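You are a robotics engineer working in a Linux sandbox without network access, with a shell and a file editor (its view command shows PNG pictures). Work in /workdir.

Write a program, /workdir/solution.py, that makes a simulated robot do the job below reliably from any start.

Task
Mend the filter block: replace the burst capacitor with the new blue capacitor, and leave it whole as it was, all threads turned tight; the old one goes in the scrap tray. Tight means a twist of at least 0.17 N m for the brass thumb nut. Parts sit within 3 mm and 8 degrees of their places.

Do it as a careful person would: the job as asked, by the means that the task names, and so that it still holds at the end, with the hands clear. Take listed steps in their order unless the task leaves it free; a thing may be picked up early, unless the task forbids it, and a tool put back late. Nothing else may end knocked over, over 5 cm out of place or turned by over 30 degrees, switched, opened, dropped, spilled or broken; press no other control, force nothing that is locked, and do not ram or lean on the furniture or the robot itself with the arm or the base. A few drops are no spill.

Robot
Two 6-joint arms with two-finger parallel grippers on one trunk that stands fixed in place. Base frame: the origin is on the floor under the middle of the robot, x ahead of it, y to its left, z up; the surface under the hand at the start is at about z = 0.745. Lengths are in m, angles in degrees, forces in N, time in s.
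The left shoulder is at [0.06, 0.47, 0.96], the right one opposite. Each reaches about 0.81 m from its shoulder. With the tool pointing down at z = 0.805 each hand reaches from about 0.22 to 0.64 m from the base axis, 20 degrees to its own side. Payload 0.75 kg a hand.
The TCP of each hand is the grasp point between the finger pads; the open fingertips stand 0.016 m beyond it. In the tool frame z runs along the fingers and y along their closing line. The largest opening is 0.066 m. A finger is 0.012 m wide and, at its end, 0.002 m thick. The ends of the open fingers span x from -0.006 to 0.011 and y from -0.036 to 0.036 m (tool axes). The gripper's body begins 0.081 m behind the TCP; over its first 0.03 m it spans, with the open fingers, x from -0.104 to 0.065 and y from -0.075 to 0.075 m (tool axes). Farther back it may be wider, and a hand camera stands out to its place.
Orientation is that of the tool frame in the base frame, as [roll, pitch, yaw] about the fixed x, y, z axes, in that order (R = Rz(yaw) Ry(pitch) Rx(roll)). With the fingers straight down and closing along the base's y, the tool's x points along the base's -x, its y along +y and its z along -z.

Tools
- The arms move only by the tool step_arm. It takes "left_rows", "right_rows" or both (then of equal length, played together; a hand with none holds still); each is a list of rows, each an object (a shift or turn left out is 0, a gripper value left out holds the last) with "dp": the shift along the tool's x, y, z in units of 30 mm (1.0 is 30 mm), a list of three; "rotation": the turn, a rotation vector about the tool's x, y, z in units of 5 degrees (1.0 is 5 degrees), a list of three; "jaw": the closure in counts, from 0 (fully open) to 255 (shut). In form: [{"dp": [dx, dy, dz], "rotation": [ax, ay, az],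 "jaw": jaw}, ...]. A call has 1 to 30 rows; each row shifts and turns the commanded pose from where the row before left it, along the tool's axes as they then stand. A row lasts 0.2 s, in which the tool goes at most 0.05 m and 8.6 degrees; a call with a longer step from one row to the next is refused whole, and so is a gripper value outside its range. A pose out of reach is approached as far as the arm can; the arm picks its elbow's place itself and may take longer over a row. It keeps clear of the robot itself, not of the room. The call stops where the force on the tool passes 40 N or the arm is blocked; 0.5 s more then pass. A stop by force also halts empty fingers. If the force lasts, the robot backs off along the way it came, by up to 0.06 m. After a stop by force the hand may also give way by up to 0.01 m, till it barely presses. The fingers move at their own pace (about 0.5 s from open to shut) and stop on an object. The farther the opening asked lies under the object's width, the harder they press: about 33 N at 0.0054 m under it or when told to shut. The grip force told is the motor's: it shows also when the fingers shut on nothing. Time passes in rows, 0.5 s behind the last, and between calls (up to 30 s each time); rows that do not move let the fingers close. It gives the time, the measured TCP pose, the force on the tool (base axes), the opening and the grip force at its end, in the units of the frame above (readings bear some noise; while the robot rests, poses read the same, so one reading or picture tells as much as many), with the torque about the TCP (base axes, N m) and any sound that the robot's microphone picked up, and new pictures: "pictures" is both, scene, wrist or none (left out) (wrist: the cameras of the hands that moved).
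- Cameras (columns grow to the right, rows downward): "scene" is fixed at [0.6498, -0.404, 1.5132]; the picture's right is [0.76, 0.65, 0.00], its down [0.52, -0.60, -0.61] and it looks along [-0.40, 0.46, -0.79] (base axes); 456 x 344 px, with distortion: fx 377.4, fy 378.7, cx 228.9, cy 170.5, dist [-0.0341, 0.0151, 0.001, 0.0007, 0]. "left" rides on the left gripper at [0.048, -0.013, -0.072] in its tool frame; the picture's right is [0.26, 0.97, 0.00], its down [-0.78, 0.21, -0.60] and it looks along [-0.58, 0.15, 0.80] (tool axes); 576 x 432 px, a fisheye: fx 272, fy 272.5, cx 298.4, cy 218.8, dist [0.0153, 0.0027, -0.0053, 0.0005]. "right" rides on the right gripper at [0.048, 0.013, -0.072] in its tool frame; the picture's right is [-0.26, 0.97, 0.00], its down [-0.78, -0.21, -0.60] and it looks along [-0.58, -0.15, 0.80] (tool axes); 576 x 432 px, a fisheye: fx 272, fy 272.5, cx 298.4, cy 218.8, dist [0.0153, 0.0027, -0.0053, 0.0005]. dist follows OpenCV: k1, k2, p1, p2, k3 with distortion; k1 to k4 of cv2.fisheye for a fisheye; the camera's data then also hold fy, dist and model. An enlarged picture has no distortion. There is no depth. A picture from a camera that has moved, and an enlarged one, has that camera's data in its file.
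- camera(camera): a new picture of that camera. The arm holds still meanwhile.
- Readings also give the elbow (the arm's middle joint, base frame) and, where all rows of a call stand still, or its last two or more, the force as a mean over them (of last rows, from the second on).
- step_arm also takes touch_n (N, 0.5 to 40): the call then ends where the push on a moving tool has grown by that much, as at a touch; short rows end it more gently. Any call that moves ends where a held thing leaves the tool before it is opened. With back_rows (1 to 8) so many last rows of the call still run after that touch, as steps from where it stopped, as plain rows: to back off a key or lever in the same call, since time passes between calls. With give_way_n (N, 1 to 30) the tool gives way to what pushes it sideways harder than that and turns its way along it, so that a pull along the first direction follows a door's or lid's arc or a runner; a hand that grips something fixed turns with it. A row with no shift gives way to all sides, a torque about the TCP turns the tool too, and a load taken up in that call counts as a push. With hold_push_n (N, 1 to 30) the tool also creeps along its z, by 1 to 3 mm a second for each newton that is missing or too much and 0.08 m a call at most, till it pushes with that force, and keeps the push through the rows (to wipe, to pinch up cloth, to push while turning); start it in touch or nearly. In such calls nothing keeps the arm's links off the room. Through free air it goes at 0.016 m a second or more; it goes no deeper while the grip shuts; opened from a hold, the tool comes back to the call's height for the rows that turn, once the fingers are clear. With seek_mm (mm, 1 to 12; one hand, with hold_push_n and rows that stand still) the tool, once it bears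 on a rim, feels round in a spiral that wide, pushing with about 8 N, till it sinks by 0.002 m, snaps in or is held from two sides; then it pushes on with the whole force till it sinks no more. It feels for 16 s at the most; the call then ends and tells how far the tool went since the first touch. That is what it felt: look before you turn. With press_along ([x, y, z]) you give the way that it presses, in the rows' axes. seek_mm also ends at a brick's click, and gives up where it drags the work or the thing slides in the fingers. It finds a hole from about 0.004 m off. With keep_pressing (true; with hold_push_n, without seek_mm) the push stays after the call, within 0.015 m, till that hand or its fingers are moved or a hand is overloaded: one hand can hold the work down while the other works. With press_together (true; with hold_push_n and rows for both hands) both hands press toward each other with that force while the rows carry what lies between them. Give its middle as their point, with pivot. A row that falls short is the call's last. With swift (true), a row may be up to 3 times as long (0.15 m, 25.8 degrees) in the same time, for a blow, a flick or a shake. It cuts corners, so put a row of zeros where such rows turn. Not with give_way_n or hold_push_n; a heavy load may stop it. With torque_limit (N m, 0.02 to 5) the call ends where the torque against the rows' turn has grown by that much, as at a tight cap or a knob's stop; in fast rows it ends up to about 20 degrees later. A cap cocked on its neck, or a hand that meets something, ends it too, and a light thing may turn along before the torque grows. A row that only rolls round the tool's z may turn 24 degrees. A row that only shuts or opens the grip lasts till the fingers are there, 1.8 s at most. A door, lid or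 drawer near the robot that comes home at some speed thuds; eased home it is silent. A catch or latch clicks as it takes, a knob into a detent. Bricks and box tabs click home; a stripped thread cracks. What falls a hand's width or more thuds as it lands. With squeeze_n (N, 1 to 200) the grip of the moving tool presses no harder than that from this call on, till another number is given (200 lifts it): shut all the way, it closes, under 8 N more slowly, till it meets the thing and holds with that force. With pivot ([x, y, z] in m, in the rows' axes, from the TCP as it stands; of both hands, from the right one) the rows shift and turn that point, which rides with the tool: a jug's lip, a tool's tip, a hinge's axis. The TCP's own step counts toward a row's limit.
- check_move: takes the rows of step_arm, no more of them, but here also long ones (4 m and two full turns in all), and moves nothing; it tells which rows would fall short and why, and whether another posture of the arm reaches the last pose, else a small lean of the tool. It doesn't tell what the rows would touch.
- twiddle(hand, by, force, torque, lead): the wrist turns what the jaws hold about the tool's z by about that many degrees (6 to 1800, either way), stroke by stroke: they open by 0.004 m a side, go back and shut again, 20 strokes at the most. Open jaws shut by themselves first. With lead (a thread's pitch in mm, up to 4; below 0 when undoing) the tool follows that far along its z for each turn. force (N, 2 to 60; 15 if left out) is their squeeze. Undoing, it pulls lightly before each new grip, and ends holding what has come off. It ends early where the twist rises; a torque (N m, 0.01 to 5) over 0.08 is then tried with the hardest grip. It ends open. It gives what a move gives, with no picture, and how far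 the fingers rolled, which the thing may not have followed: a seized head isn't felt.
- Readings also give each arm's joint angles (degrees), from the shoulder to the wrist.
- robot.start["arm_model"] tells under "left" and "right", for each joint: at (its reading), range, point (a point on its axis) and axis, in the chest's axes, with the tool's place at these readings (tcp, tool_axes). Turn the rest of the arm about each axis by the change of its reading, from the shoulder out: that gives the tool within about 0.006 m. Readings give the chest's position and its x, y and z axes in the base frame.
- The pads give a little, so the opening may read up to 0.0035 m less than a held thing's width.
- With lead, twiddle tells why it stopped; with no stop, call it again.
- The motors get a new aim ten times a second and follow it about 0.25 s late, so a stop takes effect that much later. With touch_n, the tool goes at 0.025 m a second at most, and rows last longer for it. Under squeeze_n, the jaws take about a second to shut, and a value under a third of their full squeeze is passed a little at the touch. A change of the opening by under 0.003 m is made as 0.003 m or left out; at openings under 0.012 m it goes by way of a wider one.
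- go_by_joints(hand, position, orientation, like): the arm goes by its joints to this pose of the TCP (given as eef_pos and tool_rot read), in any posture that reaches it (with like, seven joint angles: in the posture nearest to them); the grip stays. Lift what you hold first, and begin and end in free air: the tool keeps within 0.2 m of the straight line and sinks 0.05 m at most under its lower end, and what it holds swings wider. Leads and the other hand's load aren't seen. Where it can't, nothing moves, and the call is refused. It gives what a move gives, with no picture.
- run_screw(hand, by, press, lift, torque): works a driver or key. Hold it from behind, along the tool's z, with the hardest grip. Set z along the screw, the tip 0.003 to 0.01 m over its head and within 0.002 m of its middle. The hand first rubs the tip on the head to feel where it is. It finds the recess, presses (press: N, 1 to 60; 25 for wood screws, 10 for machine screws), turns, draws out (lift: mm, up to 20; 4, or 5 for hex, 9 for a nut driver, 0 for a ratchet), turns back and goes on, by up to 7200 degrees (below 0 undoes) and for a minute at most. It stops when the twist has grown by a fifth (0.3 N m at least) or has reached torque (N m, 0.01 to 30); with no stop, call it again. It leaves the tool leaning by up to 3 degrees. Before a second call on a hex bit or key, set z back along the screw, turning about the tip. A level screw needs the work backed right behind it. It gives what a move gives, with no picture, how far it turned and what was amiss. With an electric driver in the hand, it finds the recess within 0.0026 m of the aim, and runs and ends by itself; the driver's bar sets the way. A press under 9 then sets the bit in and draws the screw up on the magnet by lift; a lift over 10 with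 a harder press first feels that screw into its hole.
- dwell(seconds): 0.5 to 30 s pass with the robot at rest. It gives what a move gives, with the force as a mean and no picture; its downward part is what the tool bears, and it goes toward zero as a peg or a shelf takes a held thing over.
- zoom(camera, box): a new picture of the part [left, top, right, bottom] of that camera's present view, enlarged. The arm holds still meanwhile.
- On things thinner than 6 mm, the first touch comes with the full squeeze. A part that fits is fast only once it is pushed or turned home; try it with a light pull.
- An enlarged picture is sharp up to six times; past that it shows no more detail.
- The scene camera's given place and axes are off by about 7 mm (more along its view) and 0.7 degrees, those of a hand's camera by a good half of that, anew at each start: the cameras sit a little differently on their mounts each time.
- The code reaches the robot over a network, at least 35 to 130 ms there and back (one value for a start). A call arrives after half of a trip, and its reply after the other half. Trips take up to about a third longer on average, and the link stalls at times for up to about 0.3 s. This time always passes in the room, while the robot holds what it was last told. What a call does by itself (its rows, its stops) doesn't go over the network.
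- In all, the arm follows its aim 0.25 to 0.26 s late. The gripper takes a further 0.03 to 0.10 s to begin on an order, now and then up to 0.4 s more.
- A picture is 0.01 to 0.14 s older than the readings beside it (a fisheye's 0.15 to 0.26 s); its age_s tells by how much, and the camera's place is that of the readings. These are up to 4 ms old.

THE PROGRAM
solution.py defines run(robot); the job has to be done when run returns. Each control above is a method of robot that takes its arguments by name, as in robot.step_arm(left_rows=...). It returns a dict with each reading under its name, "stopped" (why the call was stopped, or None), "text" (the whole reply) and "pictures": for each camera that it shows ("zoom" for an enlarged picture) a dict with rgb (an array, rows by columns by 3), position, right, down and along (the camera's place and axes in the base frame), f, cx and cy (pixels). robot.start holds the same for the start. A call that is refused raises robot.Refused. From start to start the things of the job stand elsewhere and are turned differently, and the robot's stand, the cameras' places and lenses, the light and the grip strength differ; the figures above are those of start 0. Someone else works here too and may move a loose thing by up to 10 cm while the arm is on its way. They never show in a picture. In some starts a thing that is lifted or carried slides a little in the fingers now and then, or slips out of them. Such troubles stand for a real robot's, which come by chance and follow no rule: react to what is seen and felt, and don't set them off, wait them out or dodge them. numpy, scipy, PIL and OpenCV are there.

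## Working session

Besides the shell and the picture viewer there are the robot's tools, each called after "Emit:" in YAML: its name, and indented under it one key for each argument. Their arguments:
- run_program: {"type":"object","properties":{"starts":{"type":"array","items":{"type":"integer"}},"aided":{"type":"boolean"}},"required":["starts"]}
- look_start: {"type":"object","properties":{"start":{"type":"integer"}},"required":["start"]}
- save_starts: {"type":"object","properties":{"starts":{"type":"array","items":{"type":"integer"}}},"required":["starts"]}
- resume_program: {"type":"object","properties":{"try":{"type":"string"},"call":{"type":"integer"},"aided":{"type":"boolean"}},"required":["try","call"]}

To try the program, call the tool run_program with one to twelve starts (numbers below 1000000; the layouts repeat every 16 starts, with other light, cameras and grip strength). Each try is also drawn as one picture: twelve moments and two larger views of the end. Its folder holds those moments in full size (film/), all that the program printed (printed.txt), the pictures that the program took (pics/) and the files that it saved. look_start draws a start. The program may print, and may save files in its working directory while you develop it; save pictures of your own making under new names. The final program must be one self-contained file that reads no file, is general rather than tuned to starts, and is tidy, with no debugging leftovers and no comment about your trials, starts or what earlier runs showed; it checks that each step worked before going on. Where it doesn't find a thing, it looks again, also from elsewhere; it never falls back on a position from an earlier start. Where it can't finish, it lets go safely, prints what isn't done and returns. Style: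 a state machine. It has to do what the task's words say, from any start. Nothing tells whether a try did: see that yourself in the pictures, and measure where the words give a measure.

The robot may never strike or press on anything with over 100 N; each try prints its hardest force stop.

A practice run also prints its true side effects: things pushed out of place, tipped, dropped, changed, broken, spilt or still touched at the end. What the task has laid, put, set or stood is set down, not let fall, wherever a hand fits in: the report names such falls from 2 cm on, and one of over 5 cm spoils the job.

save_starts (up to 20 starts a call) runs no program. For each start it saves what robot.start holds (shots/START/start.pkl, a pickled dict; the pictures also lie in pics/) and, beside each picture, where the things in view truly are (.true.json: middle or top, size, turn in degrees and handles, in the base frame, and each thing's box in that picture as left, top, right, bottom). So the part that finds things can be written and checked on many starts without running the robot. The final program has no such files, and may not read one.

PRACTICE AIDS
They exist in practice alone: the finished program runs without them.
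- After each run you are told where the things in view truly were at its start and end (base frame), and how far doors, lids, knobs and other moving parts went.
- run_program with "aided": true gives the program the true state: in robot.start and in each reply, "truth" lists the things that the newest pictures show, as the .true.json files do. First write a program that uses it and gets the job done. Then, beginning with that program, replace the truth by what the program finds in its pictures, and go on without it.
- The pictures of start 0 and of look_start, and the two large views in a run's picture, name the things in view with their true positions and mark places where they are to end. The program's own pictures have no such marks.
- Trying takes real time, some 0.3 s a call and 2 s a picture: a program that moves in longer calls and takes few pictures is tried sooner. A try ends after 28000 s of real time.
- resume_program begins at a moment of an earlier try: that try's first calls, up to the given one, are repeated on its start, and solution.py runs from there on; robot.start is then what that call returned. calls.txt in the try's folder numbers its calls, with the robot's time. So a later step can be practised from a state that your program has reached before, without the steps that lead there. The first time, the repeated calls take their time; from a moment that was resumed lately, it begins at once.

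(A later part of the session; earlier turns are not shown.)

```bash
cd /workdir; cat src/10_geometry.py src/20_pictures.py
```

```text
"""Replace the burst capacitor of the filter block and close the block again.

Lengths are in mm and angles in degrees, and places are counted from the middle of the closed
cover's top, with x toward the choke.  The motor readings are too coarse for the job, so every fine
move is steered by fitting edge models of the parts to the pictures of the hand cameras.
"""
import itertools
import math
from collections import Counter
from contextlib import suppress

import cv2
import numpy as np
from scipy.ndimage import gaussian_filter1d, map_coordinates
from scipy.spatial.transform import Rotation

inv = np.linalg.inv
norm = np.linalg.norm
SAME = np.eye(4)
X, Y, UP = np.eye(3)


class Trouble(Exception):
    """A step did not work."""


# ---------------------------------------------------------------- rigid poses and solids

def pose(turn=None, place=(0, 0, 0)):
    m = np.eye(4)
    m[:3, 3] = place
    if turn is not None:
        m[:3, :3] = turn
    return m


def shift(x=0.0, y=0.0, z=0.0):
    return pose(place=(x, y, z))


def rot(vector):
    return Rotation.from_rotvec(vector, degrees=True).as_matrix()


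def rotvec(matrix):
    return Rotation.from_matrix(matrix[:3, :3]).as_rotvec(degrees=True)


def spin(angle, axis=UP):
    return pose(rot(angle * axis))


def apply(m, points):
    return np.asarray(points, float) @ m[:3, :3].T + m[:3, 3]


def difference(target, now):
    """The shift and the turn, in the outer frame's axes, that lead from one pose to another."""
    return np.r_[target[:3, 3] - now[:3, 3], rotvec(target[:3, :3] @ now[:3, :3].T)]


def displaced(m, six):
    return pose(rot(six[3:]) @ m[:3, :3], m[:3, 3] + six[:3])


def distance(a, b):
    """How far apart two poses are, as seen from above."""
    return norm(a[:2, 3] - b[:2, 3])


def from_axes(axes, place):
    u, _, v = np.linalg.svd(np.array(axes, float).T)
    return pose(u @ v, place)


def heading(m):
    return math.degrees(math.atan2(m[1, 0], m[0, 0]))


def lean(m):
    """How far the z axis of a pose is from plumb."""
    return math.degrees(math.acos(min(abs(m[2, 2]), 1.0)))


def levelled(m):
    return shift(*m[:3, 3]) @ spin(heading(m))


def wrap(angle, period=360.0):
    return (angle + period / 2) % period - period / 2


def downward(place, yaw=0.0):
    """A tool pose with the fingers down; at yaw 0 they close along y and the camera is at -x."""
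    return pose(rot(yaw * UP) @ np.diag([-1.0, 1.0, -1.0]), place)


class Solid:
    """A box between two corners, with its edges rounded."""

    def __init__(self, low, high, rounding=0.0, frame=SAME):
        self.low, self.high = np.array(low, float), np.array(high, float)
        self.rounding, self.frame, self.inward = rounding, frame, inv(frame)

    def moved(self, m):
        return Solid(self.low, self.high, self.rounding, m @ self.frame)

    def clearance(self, points):
        p = apply(self.inward, points)
        out = np.maximum(self.low - p, p - self.high) + self.rounding
        return norm(np.maximum(out, 0), axis=-1) + np.minimum(out.max(-1), 0) - self.rounding

    def top_at(self, place):
        """The height of its top, if it lies under or over this place."""
        top = apply(self.frame, (self.low + self.high) / 2)[2] + (self.high[2] - self.low[2]) / 2
        return top if self.clearance([*place[:2], top - self.rounding - 0.5]) < 0 else -math.inf

    def hides(self, points, eye):
        """Which of the points cannot be seen from the eye."""
        p = apply(self.inward, points)
        ray = apply(self.inward, eye) - p
        ray = np.where(abs(ray) < 1e-6, 1e-6, ray)
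        a, b = (self.low + self.rounding / 4 - p) / ray, (self.high - self.rounding / 4 - p) / ray
        enter, leave = np.minimum(a, b).max(1), np.maximum(a, b).min(1)
        return (leave > np.maximum(enter, 1.5 / norm(ray, axis=1))) & (enter < 1)


# ---------------------------------------------------------------- pictures and edge fitting

class Picture:
    """A picture with its lens and the camera pose that came with it."""

    def __init__(self, data, origin):
        self.rgb = np.asarray(data['rgb'], np.float32)
        self.focal = np.array([data['f'], data.get('fy', data['f'])])
        self.centre = np.array([data['cx'], data['cy']])
        self.fisheye = data.get('model') == 'fisheye'
        self.dist = data.get('dist')
        self.camera = inv(origin) @ from_axes([data['right'], data['down'], data['along']],
                                              1000 * np.array(data['position']))
        self.tool = self.read_tool = self.gap = self.spread = None
        self.maps = {}

    def project(self, points):
        """Pixels of points that are given in the camera's frame."""
        p = np.asarray(points, float)
        if self.fisheye:
            r = np.maximum(np.hypot(p[..., 0], p[..., 1]), 1e-9)
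            t = np.arctan2(r, p[..., 2])
            flat = p[..., :2] * (t * np.polyval([*self.dist[::-1], 1], t * t) / r)[..., None]
        else:
            flat = p[..., :2] / np.maximum(p[..., 2:], 1e-3)
            if self.dist is not None:
                r2 = (flat ** 2).sum(-1, keepdims=True).clip(0, 2)
                flat = flat * (1 + self.dist[0] * r2 + self.dist[1] * r2 ** 2)
        return flat * self.focal + self.centre

    def pixels(self, points):
        return self.project(apply(inv(self.camera), points))

    def map(self, name):
        """A colour measure over the whole picture."""
        if name not in self.maps:
            self.maps[name] = MEASURES[name](*self.rgb.transpose(2, 0, 1))
        return self.maps[name]

    def sample(self, name, pixels):
        return map_coordinates(self.map(name), [pixels[..., 1], pixels[..., 0]], order=1, cval=np.nan)

    def under_fingers(self, pixels):
        hidden = np.zeros(pixels.shape[:-1], bool)
        if self.tool is None:
            return hidden
        to_camera = inv(self.camera) @ self.tool
        if 'fingers' not in self.maps:
            mask = np.zeros(self.rgb.shape[:2], np.uint8)
            for side in (-1, 1):
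                solid = (FINGER_SOLID + [0, self.gap / 2, 0]) * [1, side, 1]
                for near, far in zip(solid, solid[1:]):
                    corners = self.project(apply(to_camera, np.vstack([near, far])))
                    cv2.fillConvexPoly(mask, cv2.convexHull(corners.clip(-9999, 9999).astype(np.int32)), 1)
            self.maps['fingers'] = cv2.dilate(mask, np.ones((7, 7), np.uint8)).astype(np.float32)
        return self.sample('fingers', pixels) > 0


MEASURES = {
    'warm': lambda r, g, b: (r - b) / (r + b + 30),
    'blue': lambda r, g, b: (b - r) / (r + b + 30),
    'yellow': lambda r, g, b: (np.minimum(r, g) - b) / (np.minimum(r, g) + b + 30),
    'red': lambda r, g, b: (r - np.maximum(g, b)) / (r + np.maximum(g, b) + 30),
    'dark': lambda r, g, b: -0.3 * np.log(np.maximum(np.maximum(r, g), b) + 20),
    'brown': lambda r, g, b: MEASURES['yellow'](r, g, b) - 0.3 * np.log(r + g + b + 60),
}


class Edges:
    """Points along edges of a part.  Seen from the camera, the colour measure of each point is
    higher on the left of its direction than on the right."""

    def __init__(self, points, directions, measures):
        self.points, self.directions = np.asarray(points, float), np.asarray(directions, float)
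        self.measures = np.broadcast_to(measures, len(self.points))

    def __add__(self, other):
        return Edges(np.vstack([self.points, other.points]), np.vstack([self.directions, other.directions]),
                     np.concatenate([self.measures, other.measures]))

    def __getitem__(self, keep):
        return Edges(self.points[keep], self.directions[keep], self.measures[keep])

    def __neg__(self):
        return Edges(self.points, -self.directions, self.measures)

    def moved(self, m):
        return Edges(apply(m, self.points), self.directions @ m[:3, :3].T, self.measures)

    def unhidden(self, eye, solids):
        hidden = np.zeros(len(self.points), bool)
        for solid in solids:
            hidden |= solid.hides(self.points, eye)
        return self[~hidden]

    def outline(self, eye, depth=None, slant=0.0):
        """What is seen of an upright body that has this anticlockwise rim: the far side of the rim,
        where the line of sight passes it with at least this slant, and, if its depth is given, the
        near side of its foot."""
        near = ((eye - self.points) * (np.cross(self.directions, UP) + slant * UP)).sum(1) > 0
        return self[~near] if depth is None else self[~near] + self[near].moved(shift(z=-depth))


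def segment(a, b, measure, step=2.0, margin=1.5):
    a, b = np.array(a, float), np.array(b, float)
    length = norm(b - a)
    along = np.linspace(margin, length - margin, max(2, int(length / step)))
    direction = (b - a) / length
    return Edges(a + along[:, None] * direction, np.tile(direction, (len(along), 1)), measure)


def rectangle(x0, x1, y0, y1, z, measure, step=2.0, margin=2.0):
    corners = [(x0, y0, z), (x1, y0, z), (x1, y1, z), (x0, y1, z)]
    sides = [segment(corners[i], corners[(i + 1) % 4], measure, step, margin) for i in range(4)]
    return sides[0] + sides[1] + sides[2] + sides[3]


def circle(centre, radius, measure, count=48, first=0.0, sweep=2 * math.pi):
    a = first + (np.arange(count) + 0.5) * sweep / count
    radial = np.c_[np.cos(a), np.sin(a), 0 * a]
    return Edges(np.array(centre) + radius * radial, np.cross(UP, radial), measure)


def edge_pixels(picture, to_camera, edges):
    """Where the edges fall in the picture, and their unit normals toward the higher measure."""
    at = picture.project(apply(to_camera, edges.points))
    along = picture.project(apply(to_camera, edges.points + 0.1 * edges.directions)) - at
    along /= norm(along, axis=1)[:, None] + 1e-12
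    return at, along[:, ::-1] * [1, -1]


def sample_edges(picture, edges, pixels):
    values = np.empty(pixels.shape[:-1], np.float32)
    for name in set(edges.measures):
        values[edges.measures == name] = picture.sample(name, pixels[edges.measures == name])
    return values


def in_view(picture, to_camera, edges, past_fingers=True):
    local = apply(to_camera, edges.points)
    at = picture.project(local)
    size = np.array(picture.rgb.shape[1::-1])
    seen = (local[:, 2] > 0.42 * norm(local, axis=1)) & (at > 7).all(1) & (at < size - 8).all(1)
    if past_fingers:
        seen &= ~picture.under_fingers(at)
    return edges[seen]


def across(at, normal, offsets):
    """Pixels on three lines that cross an edge at each of its points."""
    along = normal[:, ::-1] * [-1, 1]
    return [(at + k * along)[:, None] + offsets[:, None] * normal[:, None] for k in (-1.5, 0, 1.5)]


def peak_offset(offsets, values, scores):
    """For each row, where its values peak near the best score."""
    i, rows = scores.argmax(1).clip(1, len(offsets) - 2), np.arange(len(values))
    a, b, c = values[rows, i - 1], values[rows, i], values[rows, i + 1]
    return (offsets[i] + 0.25 * ((a - c) / np.minimum(a - 2 * b + c, -1e-9)).clip(-1, 1))[:, None]


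def find_steps(picture, to_camera, edges, reach):
    """For each edge point the best step in its colour measure within reach (pixels) across it."""
    at, normal = edge_pixels(picture, to_camera, edges)
    offsets = np.arange(-reach - 3, reach + 3.01, 0.5)
    profile = sum(sample_edges(picture, edges, line) for line in across(at, normal, offsets)) / 3
    slope = np.nan_to_num(2 * gaussian_filter1d(profile, 1.8, axis=1, order=1))
    peak = np.zeros_like(slope)
    peak[:, 3:-3] = (slope[:, 3:-3] >= slope[:, 2:-4]) & (slope[:, 3:-3] > slope[:, 4:-2])
    score = peak * slope * np.exp(-0.5 * (offsets / reach) ** 2)
    at = at + peak_offset(offsets, slope, score) * normal
    return np.where((edges.measures == 'dark')[:, None], at, sharpened(picture, at, normal)), normal, score.max(1) > 0.008


def sharpened(picture, at, normal):
    """Blur shifts a step in a colour ratio toward its darker side; the plain colour change stays put."""
    offsets = np.arange(-6, 6.01, 0.5)
    profile = np.dstack([sum(map_coordinates(channel, line.T[::-1], order=1).T for line in across(at, normal, offsets))
                         for channel in picture.rgb.transpose(2, 0, 1)])
    slope = gaussian_filter1d(profile - profile.mean(2, keepdims=True), 1.8, axis=1, order=1)
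    change = (slope * slope[:, offsets == 0]).sum(2)
    return at + peak_offset(offsets, change, np.where(abs(offsets) <= 2, change, -np.inf)) * normal


class Fit:
    """The pose of a part that best explains a picture.

    model(eye) gives the edges that can be seen from eye, both in the part's frame.  slack tells how
    far the guess may be off along the part's axes and about them, through pivot.  share is the worst
    part of the edges that was found, over all directions of shift; spread is the uncertainty left."""

    def __init__(self, picture, model, guess, slack, pivot=(0, 0, 0), reaches=(16, 10, 6, 3, 3), past_fingers=True):
        start = inv(picture.camera) @ guess
        slack = np.maximum(np.array(slack, float), 1e-3)

        def placed(v):
            turn = rot(v[3:])
            return start @ pose(turn, v[:3] + pivot - turn @ pivot)

        six = np.zeros(6)
        self.pose, self.share, self.spread = guess, 0.0, slack
        for reach in reaches:
            to_camera = placed(six)
            edges = in_view(picture, to_camera, model(inv(to_camera)[:3, 3]), past_fingers)
            if len(edges.points) < 20:
                return
            targets, normal, found = find_steps(picture, to_camera, edges, reach)

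            def misses(v):
                return ((picture.project(apply(placed(v), edges.points)) - targets) * normal).sum(1)

            for scale in (reach / 2, reach / 3, reach / 5, reach / 5):
                miss = misses(six)
                slope = np.array([misses(six + d) - miss for d in 1e-3 * np.eye(6)]).T / 1e-3
                weight = found / (1 + (miss / scale) ** 2) ** 2 / (2 * scale) ** 2
                normal_matrix = slope.T @ (slope * weight[:, None]) + np.diag(slack ** -2)
                six = six - np.linalg.solve(normal_matrix, slope.T @ (weight * miss) + six / slack ** 2)
        pixels_per_mm = picture.focal[0] / norm(apply(to_camera, edges.points), axis=1)
        self.edges, self.good = edges, found & (abs(misses(six)) < np.maximum(1.2, 0.25 * pixels_per_mm))
        self.pose = picture.camera @ placed(six)
        self.spread = np.sqrt(np.diag(inv(normal_matrix)))
        pull = slope[:, :2] / (norm(slope[:, :2], axis=1)[:, None] + 1e-9)
        shares = np.linalg.solve(pull.T @ pull + np.eye(2), pull[self.good].T @ pull[self.good])
        self.share = float(np.linalg.eigvals(shares).real.min())


def contrast(picture, edges, poses, width):
    """For each pose of a part, how well its edges part high from low colour measures."""
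    scores = []
    for m in poses:
        at, normal = edge_pixels(picture, inv(picture.camera) @ m, edges)
        sides = sample_edges(picture, edges, at[:, None] + normal[:, None] * np.array([[width], [-width]]))
        scores.append(np.nan_to_num(sides[:, 0] - sides[:, 1]).clip(-0.15, 0.15).mean())
    return np.array(scores)


def search(picture, model, guess, slack, span, enough=0.7, **options):
    """Like Fit, for a guess that may be off by up to span along the part's x and y."""
    best = Fit(picture, model, guess, slack, **options)
    if best.share >= enough:
        return best
    to_camera = inv(picture.camera) @ guess
    edges = in_view(picture, to_camera, model(inv(to_camera)[:3, 3]), options.get('past_fingers', True))
    if len(edges.points) < 20:
        return best
    step = span / 6
    grid = np.mgrid[-6:7, -6:7].reshape(2, -1).T * step
    depth = np.median(norm(apply(to_camera, edges.points), axis=1))
    scores = contrast(picture, edges, [guess @ shift(*g) for g in grid], max(3.0, step * picture.focal[0] / depth))
    for _ in range(4):
        top = grid[scores.argmax()]
        scores[norm(grid - top, axis=1) < 1.5 * step] = -1
        fit = Fit(picture, model, guess @ shift(*top), slack, **options)
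        if fit.share > best.share + 0.05:
            best = fit
        if best.share >= enough:
            break
    return best


def colours(picture, measure, points):
    """A colour measure at points of the room; nan where they are not in view."""
    local = apply(inv(picture.camera), points)
    at = picture.project(local)
    values = picture.sample(measure, at)
    values[(local[..., 2] < 0.42 * norm(local, axis=-1)) | picture.under_fingers(at)] = np.nan
    return values


def level_grid(x0, x1, y0, y1, z, cell):
    x, y = np.mgrid[x0:x1 + cell / 2:cell, y0:y1 + cell / 2:cell]
    return np.dstack([x, y, np.full(x.shape, z, float)])


def likely_poses(picture, patches, area, height, yaws, count=5):
    """Level poses in an area at which the patches (measure, x0, x1, y0, y1) of a part stand out
    from what lies around them, with their scores, best first."""
    cell = 2.0
    grid = level_grid(*area, height, cell)
    half = cell * math.ceil(max(math.hypot(max(-x0, x1), max(-y0, y1)) + 14 for _, x0, x1, y0, y1 in patches) / cell)
    near = level_grid(-half, half, -half, half, 0, cell)
    scores = np.zeros((len(yaws), *grid.shape[:2]), np.float32)
    for measure, x0, x1, y0, y1 in patches:
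        plan = colours(picture, measure, grid)
        if np.isnan(plan).all():
            return []
        plan = np.nan_to_num(plan - np.nanmedian(plan))
        for k, yaw in enumerate(yaws):
            out = Solid((x0, y0, -99), (x1, y1, 99), frame=spin(yaw)).clearance(near)
            inside, around = out <= 0, (out > 4) & (out < 12)
            kernel = inside / inside.sum() - 1.5 * around / around.sum()
            scores[k] += cv2.filter2D(plan, -1, kernel.astype(np.float32), borderType=cv2.BORDER_CONSTANT)
    found = []
    for _ in range(count):
        k, i, j = np.unravel_index(scores.argmax(), scores.shape)
        found.append((scores[k, i, j], shift(*grid[i, j]) @ spin(yaws[k])))
        scores[:, max(i - 9, 0):i + 10, max(j - 9, 0):j + 10] = -9
    return found
```

```bash
cd /workdir; cat src/30_parts.py
```

```text
# ---------------------------------------------------------------- the hand and the block

OPEN = 66.0
TIP = 16.0                      # the fingertips stand so far beyond the TCP
# Cross-sections of a finger from its tip up, with y counted from its inner face.
FINGER_SOLID = np.array([[(x0, 0, z), (x1, 0, z), (x1, y, z), (x0, y, z)] for x0, x1, y, z in (
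    (-1.5, 9.5, 1.5, 16), (-4.5, 13.5, 9, -4), (-7, 19, 18, -25), (-9, 24, 34, -33), (-12, 24, 45, -55))], float)
FINGER_POINTS = np.array([(1 - u) * a + u * b for a, b in zip(FINGER_SOLID, FINGER_SOLID[1:]) for u in (0, 0.33, 0.67)])
FINGER_POINTS = np.vstack([*FINGER_POINTS, *(FINGER_POINTS + np.roll(FINGER_POINTS, 1, axis=1)) / 2])
BODY_POINTS = np.vstack([*level_grid(-104, 64, -72, 72, -81, 24), *level_grid(36, 68, -32, 32, -62, 16)])

TABLE_Z, BOARD_Z, PLATE_Z, DECK_Z = -73.0, -61.0, -37.5, -35.6
BLOCK_HEIGHT = 745.0 - TABLE_Z  # over the floor
BOARD = (-97.0, 123.0, -310.0, 310.0)
STUD_Y, STUD_TOP = 64.0, 12.0
SLOTS, SLOT_Z = (-38.0, 0.0, 38.0), -21.0
PITCH, THREAD = 1.0, 5.5        # a nut leaves its thread so high over the cover

GROUND = [Solid((-999, -999, -200), (999, 999, TABLE_Z)), Solid((*BOARD[::2], -200), (*BOARD[1::2], BOARD_Z))]
CHOKE = Solid((57, -30, -40), (90, 30, 6))
STUDS = [Solid((-3, y - 3, DECK_Z), (3, y + 3, STUD_TOP), 3) for y in (-STUD_Y, STUD_Y)]
CLIPS = Solid((-22, -50, DECK_Z), (22, 50, -23.5))      # bear a capacitor that is not pushed home
FIXTURES = [Solid((-40, -100, BOARD_Z), (96, 100, PLATE_Z), 2), CHOKE, *STUDS,
            *(Solid((x - 2.5, -52, DECK_Z), (x + 2.5, 52, -14)) for x in (-17.5, 17.5)),                # clips
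            *(Solid((-52, y - 27, BOARD_Z), (108, y + 27, -54)) for y in (-85, 85)),                    # cleats
            *(Solid((x - 3.5, 155, BOARD_Z), (x + 3.5, 185, -41)) for x in (28, 59.5))]                 # cradle

LABEL = rectangle(-13, 13, -35.05, 35.05, 0.3, 'warm')
DECK = rectangle(-34, 34, -82, 82, -36.9, 'warm', 3, 3)
PLATE = rectangle(-40, 96, -100, 100, -40.6, 'blue', 3, 4)


def hand_points(gap):
    finger = FINGER_POINTS + [0, gap / 2, 0]
    return np.vstack([finger, finger * [1, -1, 1], BODY_POINTS])


def finger_edges(gap):
    """The outlines of both fingertips, in the tool's frame."""
    sides = []
    for y, flare in ((-gap / 2, -8.7), (gap / 2, 8.7)):
        sides.append(segment((-4.3, y, -4), (-1, y, TIP), 'dark', 1, 1) + segment((-1, y, TIP), (9, y, TIP), 'dark', 1, 1)
                     + segment((9.5, y, TIP), (13.6, y + flare, -4), 'dark', 1, 4))
    return sides[0] + -sides[1]


def camera_mount(picture, gap, guess):
    """The camera's pose in the tool's frame, by the outlines of the fingertips, or None."""
    frame = pose(guess[:3, :3], (4, 0, TIP))
    edges, start = finger_edges(gap).moved(inv(frame)), picture.camera @ inv(guess) @ frame
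    for step, count in ((2.0, 8), (0.7, 4)):
        offsets = np.mgrid[-count:count + 1, -count:count + 1, -count:count + 1:2].reshape(3, -1).T
        poses = [start @ shift(*step * offset) for offset in offsets]
        start = poses[contrast(picture, edges, poses, step * picture.focal[0] / 100).argmax()]
    fit = Fit(picture, lambda eye: edges, start, (6, 6, 6, 0.5, 0.5, 0.5), reaches=(6, 4, 3, 3), past_fingers=False)
    return frame @ inv(fit.pose) @ picture.camera if fit.share > 0.55 else None


def block_edges(eye, solids, cover=None):
    """The edges by which the block is known, with the label if the cover's pose is given."""
    edges = DECK.outline(eye, 1.1) + PLATE.outline(eye, slant=0.22)
    return (edges if cover is None else edges + LABEL.moved(cover)).unhidden(eye, [CHOKE, *solids])


def find_block(picture):
    """The closed block, wherever it is in the picture, or None."""
    area = (0, 800, -500, 500)
    for _, guess in likely_poses(picture, Cover.patches, area, 0, range(-90, 90, 10), 3):
        for turn in (0, 180):
            label = Fit(picture, lambda eye: LABEL, guess @ spin(turn), (10, 10, 20, 1, 1, 10), reaches=(8, 5, 3))
            if label.share > 0.4:
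                fit = search(picture, lambda eye: block_edges(eye, Cover.solids, SAME), label.pose, (10, 10, 10, 4, 4, 4), 6)
                if fit.share > 0.55:
                    return fit.pose
    return None


# ---------------------------------------------------------------- the loose parts

class Part:
    """A loose part: how it looks, how it is held, and where it is.

    rest: the height of its origin over what it lies on; patches: coloured areas at the height
    patch_z; pinch: the point between the pads, in the part's frame and in the tool's; width and
    opening: the gap when it is held and before; lift: how far it has to go straight up or down."""

    twists = (0,)                           # the turns that its patches leave in doubt
    play = (1, 1, 10)                       # how far it may be turned from where it is expected
    grip_offsets = (0,)                     # how far along the fingers' width it may be held off its middle
    tumbles, sway = (), None                # other ways to lie than level, and how far it may be turned from them
    middle = (0, 0, 0)
    margin = 5.0                            # how far inside the board's edge it is laid
    small = True                            # whether it can lie on other parts

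    def __init__(self, name, home=None):
        self.name, self.home = name, home
        self.pose = home
        self.seated, self.lost = home is not None, home is None
        self.arm = self.held = None         # the arm that holds it, and its pose in that arm's tool

    @property
    def place(self):
        return self.pose if self.arm is None else self.arm.pose @ self.held

    def lay(self, at):
        """Note that it lies loose at this pose."""
        self.pose, self.arm, self.seated, self.lost = at, None, False, False

    def lose(self):
        """Note that it has to be looked for, near its last place."""
        self.lay(self.place)
        self.lost = True

    def seat(self, at):
        """Note that it is part of the block again."""
        self.pose, self.arm, self.seated, self.lost = at, None, True, False

    def alike(self, at):
        """The poses that cannot be told from this one."""
        return [at]

    def grips(self):
        """The tool poses, in the part's frame, in which it can be held."""
        in_part, in_tool = self.pinch
        return [shift(*in_part) @ spin(yaw) @ shift(offset) @ spin(angle, Y) @ downward((0, 0, 0)) @ inv(shift(*in_tool))
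                for offset in self.grip_offsets for yaw in self.grip_yaws for angle in (0, -6, 6, -12, 12, -18, 18)]


class Nut(Part):
    rest, patch_z, yaws, play = 0.0, 8.0, (0,), (1, 1, 0)
    patches = [('yellow', -10, 10, -10, 10)]
    solids = [Solid((-12.5, -12.5, 0), (12.5, 12.5, 11), 4)]
    pinch, grip_yaws = ((0, 0, 5.5), (0, 0, 14)), (0,)
    width, opening, lift = 23.0, 38.0, 18.0
    middle, sway = (0, 0, 5.5), (20, 20, 0)
    tumbles = [shift(z=10) @ spin(yaw) @ spin(tilt, Y) @ shift(z=-5.5)
               for tilt, sweep in ((90, 180), (35, 360)) for yaw in range(0, sweep, sweep // 6)]

    OVER = shift(z=11) @ spin(180, X)

    def __init__(self, name, home):
        super().__init__(name, home)
        self.turns = 0.0                    # by which it is undone
        self.tight, self.cocked = True, False

    @property
    def height(self):
        return min(max(self.turns * PITCH, 0.0), THREAD)

    def edges(self, eye):
        if eye[2] < 5.5:
            return self.edges(apply(self.OVER, eye)).moved(self.OVER)
        rim, hole = circle((0, 0, 10.7), 12.6, 'yellow'), circle((0, 0, 11), 3.2, 'dark' if self.arm is None else 'red', 16)
        edges = rim.outline(eye, 10.4)
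        for sign in (-1, 1):
            angle = math.atan2(eye[1], eye[0]) + sign * math.acos(12.6 / max(norm(eye[:2]), 12.7))
            side = segment((12.6, 0, 0), (12.6, 0, 11), 'yellow', 1.2).moved(spin(math.degrees(angle)))
            edges = edges + (side if sign > 0 else -side)[:8 * (norm(eye[:2]) > eye[2])]
        return edges + hole[:16 * (eye[2] > 0.4 * norm(eye))]

    def alike(self, at):
        return [levelled(at) @ spin(yaw - heading(at)) for yaw in range(0, 360, 30)]


class Cover(Part):
    rest, patch_z, yaws, small = 36.0, 0.0, range(-90, 90, 10), False
    patches = [('yellow', -12, 12, -34, 34)]
    solids = [Solid((-29, -76, -36), (29, 76, 0), 2)]
    pinch, grip_yaws = ((0, 0, -9), (2, 0, 9)), (-90, 90)
    width, opening, lift, margin = 57.5, OPEN, 30.0, -12.0
    tumbles, sway = [shift(z=10) @ spin(tilt, Y) for tilt in (0, -22, 22)], (15, 15, 10)

    def lay(self, at):
        super().lay(at @ spin(180 * (abs(wrap(heading(at) - heading(self.place))) > 90)))

    def edges(self, eye):
        return LABEL + circle((0, -STUD_Y, 0), 3.5, 'dark', 12) + circle((0, STUD_Y, 0), 3.5, 'dark', 12)


class Capacitor(Part):
    """Its x axis points to the red end."""
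    rest, patch_z, yaws, play = 11.0, 3.0, range(0, 360, 15), (0, 2, 10)
    solids = [Solid((-25, -11, -11), (25, 11, 11), 11)]
    pinch, grip_yaws, grip_offsets = ((0, 0, 0), (2, 0, 10)), (0, 180), (0, -8, 8, -14, 14)
    width, opening, lift = 21.0, 31.0, 25.0
    tumbles, sway = [shift(z=3) @ spin(tilt, Y) for tilt in (0, -20, 20)], (0, 15, 12)

    def __init__(self, name, colour, home=None):
        super().__init__(name, home)
        self.colour = colour

    @property
    def patches(self):
        return [(self.colour, -19, 13, -9, 9), ('red', 15, 21, -9, 9)]

    def edges(self, eye):
        def rim(x, radius, measure):
            """A ring round the axis, and where the side, the chamfer and the end face the eye along it."""
            ring = circle((0, 0, x), radius, measure, 28).moved(pose([[0, 0, 1], [1, 0, 0], [0, 1, 0]]))
            ray = eye - ring.points
            outward, beyond = (ray * ring.points)[:, 1:].sum(1) / radius, ray[:, 0] * np.sign(x)
            return ring if x < 0 else -ring, outward > 0, 0.4 * outward + beyond > 0, beyond > 0

        ring, side, _, _ = rim(15, 11, 'red')
        edges = -ring[side]
        for sign, measure in ((1, 'red'), (-1, self.colour)):
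            ring, side, chamfer, _ = rim(sign * 20, 11, measure)
            edges = edges + ring[side & ~chamfer] + -ring[chamfer & ~side]
            ring, _, chamfer, end = rim(sign * 21, 8.4, measure)
            edges = edges + (ring[chamfer] if sign < 0 else ring[chamfer & ~end] + -ring[end & ~chamfer])
        middle, half = math.atan2(eye[2], eye[1]), math.acos(min(11 / math.hypot(eye[1], eye[2]), 0.9))
        for sign in (-1, 1):
            y, z = 11 * math.cos(middle + sign * half), 11 * math.sin(middle + sign * half)
            side = segment((-19, y, z), (13, y, z), self.colour, 1.5) + segment((15, y, z), (20, y, z), 'red', 1.5, 1)
            edges = edges + (side if sign > 0 else -side)
        return edges

    def alike(self, at):
        return [at @ spin(angle, X) for angle in (0, -4, 4, -8, 8, -12, 12, -16, 16, -20, 20)]


class Tray(Part):
    """Its origin lies in the middle of its floor."""
    rest, patch_z, yaws, twists, small = 4.0, 10.0, range(-90, 90, 10), (0, 90), False
    patches = [('red', -44, 44, -54, 54)]
    solids = [Solid((-50, -60, -4), (-45, 60, 21)), Solid((45, -60, -4), (50, 60, 21)),
              Solid((-50, -60, -4), (50, -55, 21)), Solid((-50, 55, -4), (50, 60, 21)), Solid((-50, -60, -4), (50, 60, 0))]
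    RIM = rectangle(-49, 49, -58, 58, 21.5, 'red', 3, 8)

    def edges(self, eye):
        return self.RIM.outline(eye, 21.5)
```

```bash
cd /workdir; cat src/40_arm.py
```

```text
# ---------------------------------------------------------------- the arms

FRICTION = np.array([0.25, 0.72, 0.28, 0.05, 0.13, 0.15])   # how far each joint trails its aim
EASY_SPAN, MAX_SPAN = 588.0, 597.0                          # from the shoulder to the wrist
LIGHT_GRIP, FULL_GRIP = 15, 200                             # N
MAX_ROLL = 160.0                                            # of the last joint


def closure(gap):
    return int(round(255 * (1 - gap / OPEN)))


class Link:
    """The robot, with its newest readings."""

    def __init__(self, robot):
        self.robot, self.start, self.readings = robot, robot.start, robot.start
        self.origin = shift(z=BLOCK_HEIGHT)
        self.heard = ''

    def call(self, name, **arguments):
        try:
            reply = getattr(self.robot, name)(**arguments)
        except self.robot.Refused as refusal:
            raise Trouble(f'{name} was refused: {refusal}') from None
        if 'left_eef_pos' in reply:
            self.readings = reply
        self.heard += str(reply.get('heard', ''))
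        return reply


class Arm:
    """One arm.  Its poses are true ones: the readings, put right by what the camera last saw."""

    def __init__(self, link, name):
        self.link, self.name = link, name
        self.side = 1 if name == 'left' else -1
        model = link.start['arm_model'][name]
        chest = inv(link.origin) @ shift(*1000 * np.array(link.start['chest position']))
        self.used = [0, 1, 3, 4, 5, 6]
        self.zero = np.array(model['at'])[self.used]
        self.axes = np.array(model['axis'])[self.used] @ chest[:3, :3].T
        self.axes /= norm(self.axes, axis=1)[:, None]
        self.points = apply(chest, 1000 * np.array(model['point'])[self.used])
        self.tool_at_zero = chest @ from_axes(model['tool_axes'], 1000 * np.array(model['tcp']))
        self.wrist = apply(inv(self.tool_at_zero), self.points[4])
        self.roll_sense = np.sign(self.axes[5] @ self.tool_at_zero[:3, 2])
        self.lens = Picture(link.start['pictures'][name], link.origin)
        self.told_mount = inv(self.read_pose(link.start)) @ self.lens.camera
        self.mount, self.mounts = self.told_mount, [camera_mount(self.lens, self.gap, self.told_mount)]
        self.home = inv(link.origin) @ downward((290, self.side * 390, BLOCK_HEIGHT + 150))
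        self.calibrated, self.sightings = False, []
        self.error = np.zeros(6)
        self.lead = np.zeros(6)

    # readings

    def reading(self, key):
        return np.array(self.link.readings[f'{self.name}_{key}'])

    def read_pose(self, readings):
        turn = Rotation.from_euler('xyz', readings[f'{self.name}_tool_rot'], degrees=True).as_matrix()
        return inv(self.link.origin) @ pose(turn, 1000 * np.array(readings[f'{self.name}_eef_pos']))

    @property
    def pose(self):
        return displaced(self.read_pose(self.link.readings), self.error)

    @property
    def joints(self):
        return self.reading('joint angles')[self.used]

    @property
    def gap(self):
        return 1000 * float(self.reading('finger_gap'))

    @property
    def twist(self):
        """The torque that resists a clockwise turn of the tool, with the wrist's own friction."""
        along = (self.link.origin @ self.read_pose(self.link.readings))[:3, 2]
        return -float(self.reading('wrist_torque') @ along)

    # kinematics

    def forward(self, joints):
        """The tool's pose at these joint angles, and how it changes with each of them."""
        m, axes, points = np.eye(4), [], []
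        for axis, point, angle in zip(self.axes, self.points, joints - self.zero):
            axes.append(m[:3, :3] @ axis)
            points.append(apply(m, point))
            turn = rot(axis * angle)
            m = m @ pose(turn, point - turn @ point)
        m = m @ self.tool_at_zero
        return m, np.c_[np.radians(np.cross(axes, m[:3, 3] - np.array(points))), axes].T

    def inverse(self, target, joints):
        for _ in range(25):
            now, slope = self.forward(joints)
            miss = difference(target, now)
            if norm(miss) < 0.01:
                return joints
            step = np.linalg.solve(slope, miss)
            joints = joints + step / max(1.0, abs(step).max() / 15)
        raise Trouble(f'the {self.name} hand cannot reach its goal')

    def span(self, target):
        return norm(apply(displaced(target, -self.error), self.wrist) - self.points[1])

    def roll_joint(self, target):
        """About the angle of the last joint at a pose with the fingers down."""
        outward = apply(target, self.wrist) - self.points[1]
        bearing = math.degrees(math.atan2(outward[1], outward[0]))
        return self.roll_sense * wrap(bearing - heading(target) + 180)

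    def eased(self, target, span=EASY_SPAN):
        """The pose, leant toward the shoulder as far as the arm needs to reach it."""
        axis = np.cross(UP, self.points[1] - target[:3, 3])
        for angle in np.arange(0, 45, 0.5):
            leant = pose(rot(angle * axis / norm(axis)) @ target[:3, :3], target[:3, 3])
            if self.span(leant) <= span:
                return leant
        raise Trouble(f'the {self.name} hand cannot reach its goal')

    # moves

    def step(self, rows, **options):
        """Play rows; gives the reason if they were stopped."""
        for first in range(0, len(rows), 30):
            stopped = self.link.call('step_arm', **{f'{self.name}_rows': rows[first:first + 30]}, **options)['stopped']
            if stopped:
                self.lead = np.zeros(6)
                return stopped
        return None

    def play(self, path, jaw=None, rest=0, **options):
        """Go through these joint angles, a row each, with each aim led by the joint's friction."""
        start = before = self.joints
        lead, rows = self.lead, []
        aim = self.forward(before + lead)[0]
        for joints in path:
            moves = abs(joints - before) > 0.02
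            lead = np.where(moves, np.sign(joints - before) * FRICTION, lead)
            before, new_aim = np.where(moves, joints, before), self.forward(joints + lead)[0]
            step = inv(aim) @ new_aim
            rows.append({'dp': list(step[:3, 3] / 30), 'rotation': list(rotvec(step) / 5)})
            aim = new_aim
        rows += [{'dp': [0, 0, 0]} for _ in range(rest)]
        if jaw is not None:
            rows[0]['jaw'] = closure(jaw)
        stopped = self.step(rows, **options)
        if stopped:
            return stopped
        moved = self.joints - start
        plain = (abs(moved) > 0.15) & (len(path) <= 2)
        self.lead = np.where(plain, np.sign(moved) * FRICTION, lead)
        return None

    def path(self, target, step):
        """Joint angles along the straight way to a pose."""
        joints = self.joints
        start = self.forward(joints)[0]
        way = difference(displaced(target, -self.error), self.read_pose(self.link.readings))
        end = rot(way[3:]) @ start[:3, :3]
        axis = np.cross(start[:3, 2], end[:, 2])
        tilt = axis * math.degrees(math.atan2(norm(axis), start[:3, 2] @ end[:, 2])) / (norm(axis) + 1e-12)
        wound = self.roll_sense * (self.roll_joint(target) - joints[5])
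        roll = wound + wrap(heading(start[:3, :3].T @ rot(-tilt) @ end) - wound)
        count = math.ceil(max(norm(way[:3]) / step, (abs(roll) + norm(tilt)) / 7.0, 1e-6))
        path = []
        for part in np.arange(1, count + 1) / count:
            turn = rot(part * tilt) @ start[:3, :3] @ rot(part * roll * UP)
            joints = self.inverse(pose(turn, start[:3, 3] + part * way[:3]), joints)
            path.append(joints)
        return path

    def move(self, target, step=30.0, **options):
        """Go straight to a pose; gives the reason if the move was stopped."""
        return self.play(self.path(target, step), **options)

    def go(self, target, step=30.0, **options):
        """Go straight to a pose through free air."""
        stopped = self.move(target, step, **options)
        if stopped:
            raise Trouble(f'the {self.name} hand was stopped: {stopped}')

    def settle(self, target, within, height=2.5, tries=5):
        """Creep up on a pose.  The big joints move in jerks, so the wrist does as much as it can."""
        weights = 1 / np.array([within, within, height, 1.6 * within, 1.6 * within, 1.1 * within])
        for _ in range(tries):
            miss = difference(target, self.pose) * weights
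            if max(norm(miss[:2]), abs(miss[2]), norm(miss[3:5]), abs(miss[5])) < 1:
                return
            joints = self.joints
            slope = self.forward(joints)[1] * weights[:, None]
            options = []
            for big in ((), (0,), (2,), (1,), (0, 2), (0, 1), (1, 2), (0, 1, 2)):
                free, step = [*big, 3, 4, 5], np.zeros(6)
                step[free] = 0.9 * np.linalg.lstsq(slope[:, free], miss, rcond=None)[0]
                take_up = abs(np.sign(step) * FRICTION - self.lead) * abs(np.sign(step)) * norm(slope[:3], axis=0)
                options.append((norm(slope @ step - miss) ** 2 + norm(0.08 * take_up) ** 2 + 0.4 * len(big), step))
            step = min(options, key=lambda option: option[0])[1]
            if abs(step).max() > 3:
                self.go(target, 8, rest=1)
            else:
                self.play([joints + step / 2, joints + step], rest=1)

    def sink(self, depth, step=2.0, **options):
        """Go straight down from where the hand is."""
        return self.move(shift(z=-depth) @ self.pose, step, **options)

    def rise(self, height, step=10.0, **options):
        return self.move(self.eased(shift(z=height) @ self.pose, MAX_SPAN), step, **options)

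    def press(self, force, seek=None):
        """Push down with a force, feeling round for a hole if seek is given, and go slack again."""
        options = {} if seek is None else {'seek_mm': seek}
        self.step([{'dp': [0, 0, 0]}] * (2 if seek else 10), hold_push_n=force, press_along=list(-self.pose[2, :3]),
                  **options)
        self.lead = np.zeros(6)
        self.slacken(-1)

    def slacken(self, sense):
        """End a pull (sense 1) or a push by a touch stop, which puts the aim back to where the hand is."""
        self.move(shift(z=8 * sense) @ self.pose, 1, touch_n=0.5)

    def roll(self, angle, rise=0.0, step=23.5, **options):
        """Turn the tool about its own axis, clockwise from behind, while it moves up by rise."""
        count = max(1, math.ceil(abs(angle) / step))
        rows = [{'dp': [0, 0, -rise / 30 / count], 'rotation': [0, 0, angle / count / 5]} for _ in range(count)]
        return self.step(rows, **options)

    def roll_left(self, sense):
        """The roll that takes the last joint to the end of its travel, clockwise for sense 1."""
        return sense * MAX_ROLL - self.roll_sense * self.joints[5]

    def grip(self, gap, force=None):
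        options = {} if force is None else {'squeeze_n': force}
        self.step([{'jaw': closure(gap)}], **options)
        return self.gap

    # pictures

    def picture(self, around=None):
        """A picture from the hand's camera, enlarged to these points if they are given."""
        if around is None:
            data = self.link.call('camera', camera=self.name)['pictures'][self.name]
        else:
            at = self.lens.project(apply(inv(self.pose @ self.mount), around))
            size = np.array(self.lens.rgb.shape[1::-1])
            half = np.clip(np.ptp(at, axis=0).max() / 2 + 10, 48, 170)
            middle = ((at.min(0) + at.max(0)) / 2).clip(half, size - half)
            box = [int(v) for v in (*(middle - half), *(middle + half))]
            data = self.link.call('zoom', camera=self.name, box=box)['pictures']['zoom']
        picture = Picture(data, self.link.origin)
        picture.read_tool = picture.camera @ inv(self.told_mount)
        picture.gap = self.gap
        self.place_camera(picture)
        return picture

    def place_camera(self, picture):
        picture.tool = displaced(picture.read_tool, self.error)
        picture.camera = picture.tool @ self.mount

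    def calibrate(self):
        """Find from the open fingertips how the camera sits on the hand.  Two pictures have to agree."""
        picture = self.picture(apply(self.pose, finger_edges(self.gap).points))
        mount = camera_mount(picture, self.gap, self.told_mount)
        if mount is not None:
            self.calibrated = any(other is not None and norm((mount - other)[:3, 3]) < 1.5 for other in self.mounts)
            self.mount = mount
            self.mounts.append(mount)

    def correct(self, picture, block):
        """Put the readings right, given where the block was seen."""
        self.error = difference(inv(block) @ picture.tool, picture.read_tool)
        self.place_camera(picture)
        self.sightings.insert(0, (picture.tool, picture.spread, self.error))

    def recall(self, target):
        """The readings' error changes with the posture: take up the one that was best seen near a pose."""
        def doubt(sighting):
            return norm(difference(target, sighting[0]) * [1, 1, 1, 0.6, 0.6, 0.6]) + 50 * sighting[1]
        if self.sightings:
            self.error = min(self.sightings, key=doubt)[2]
```

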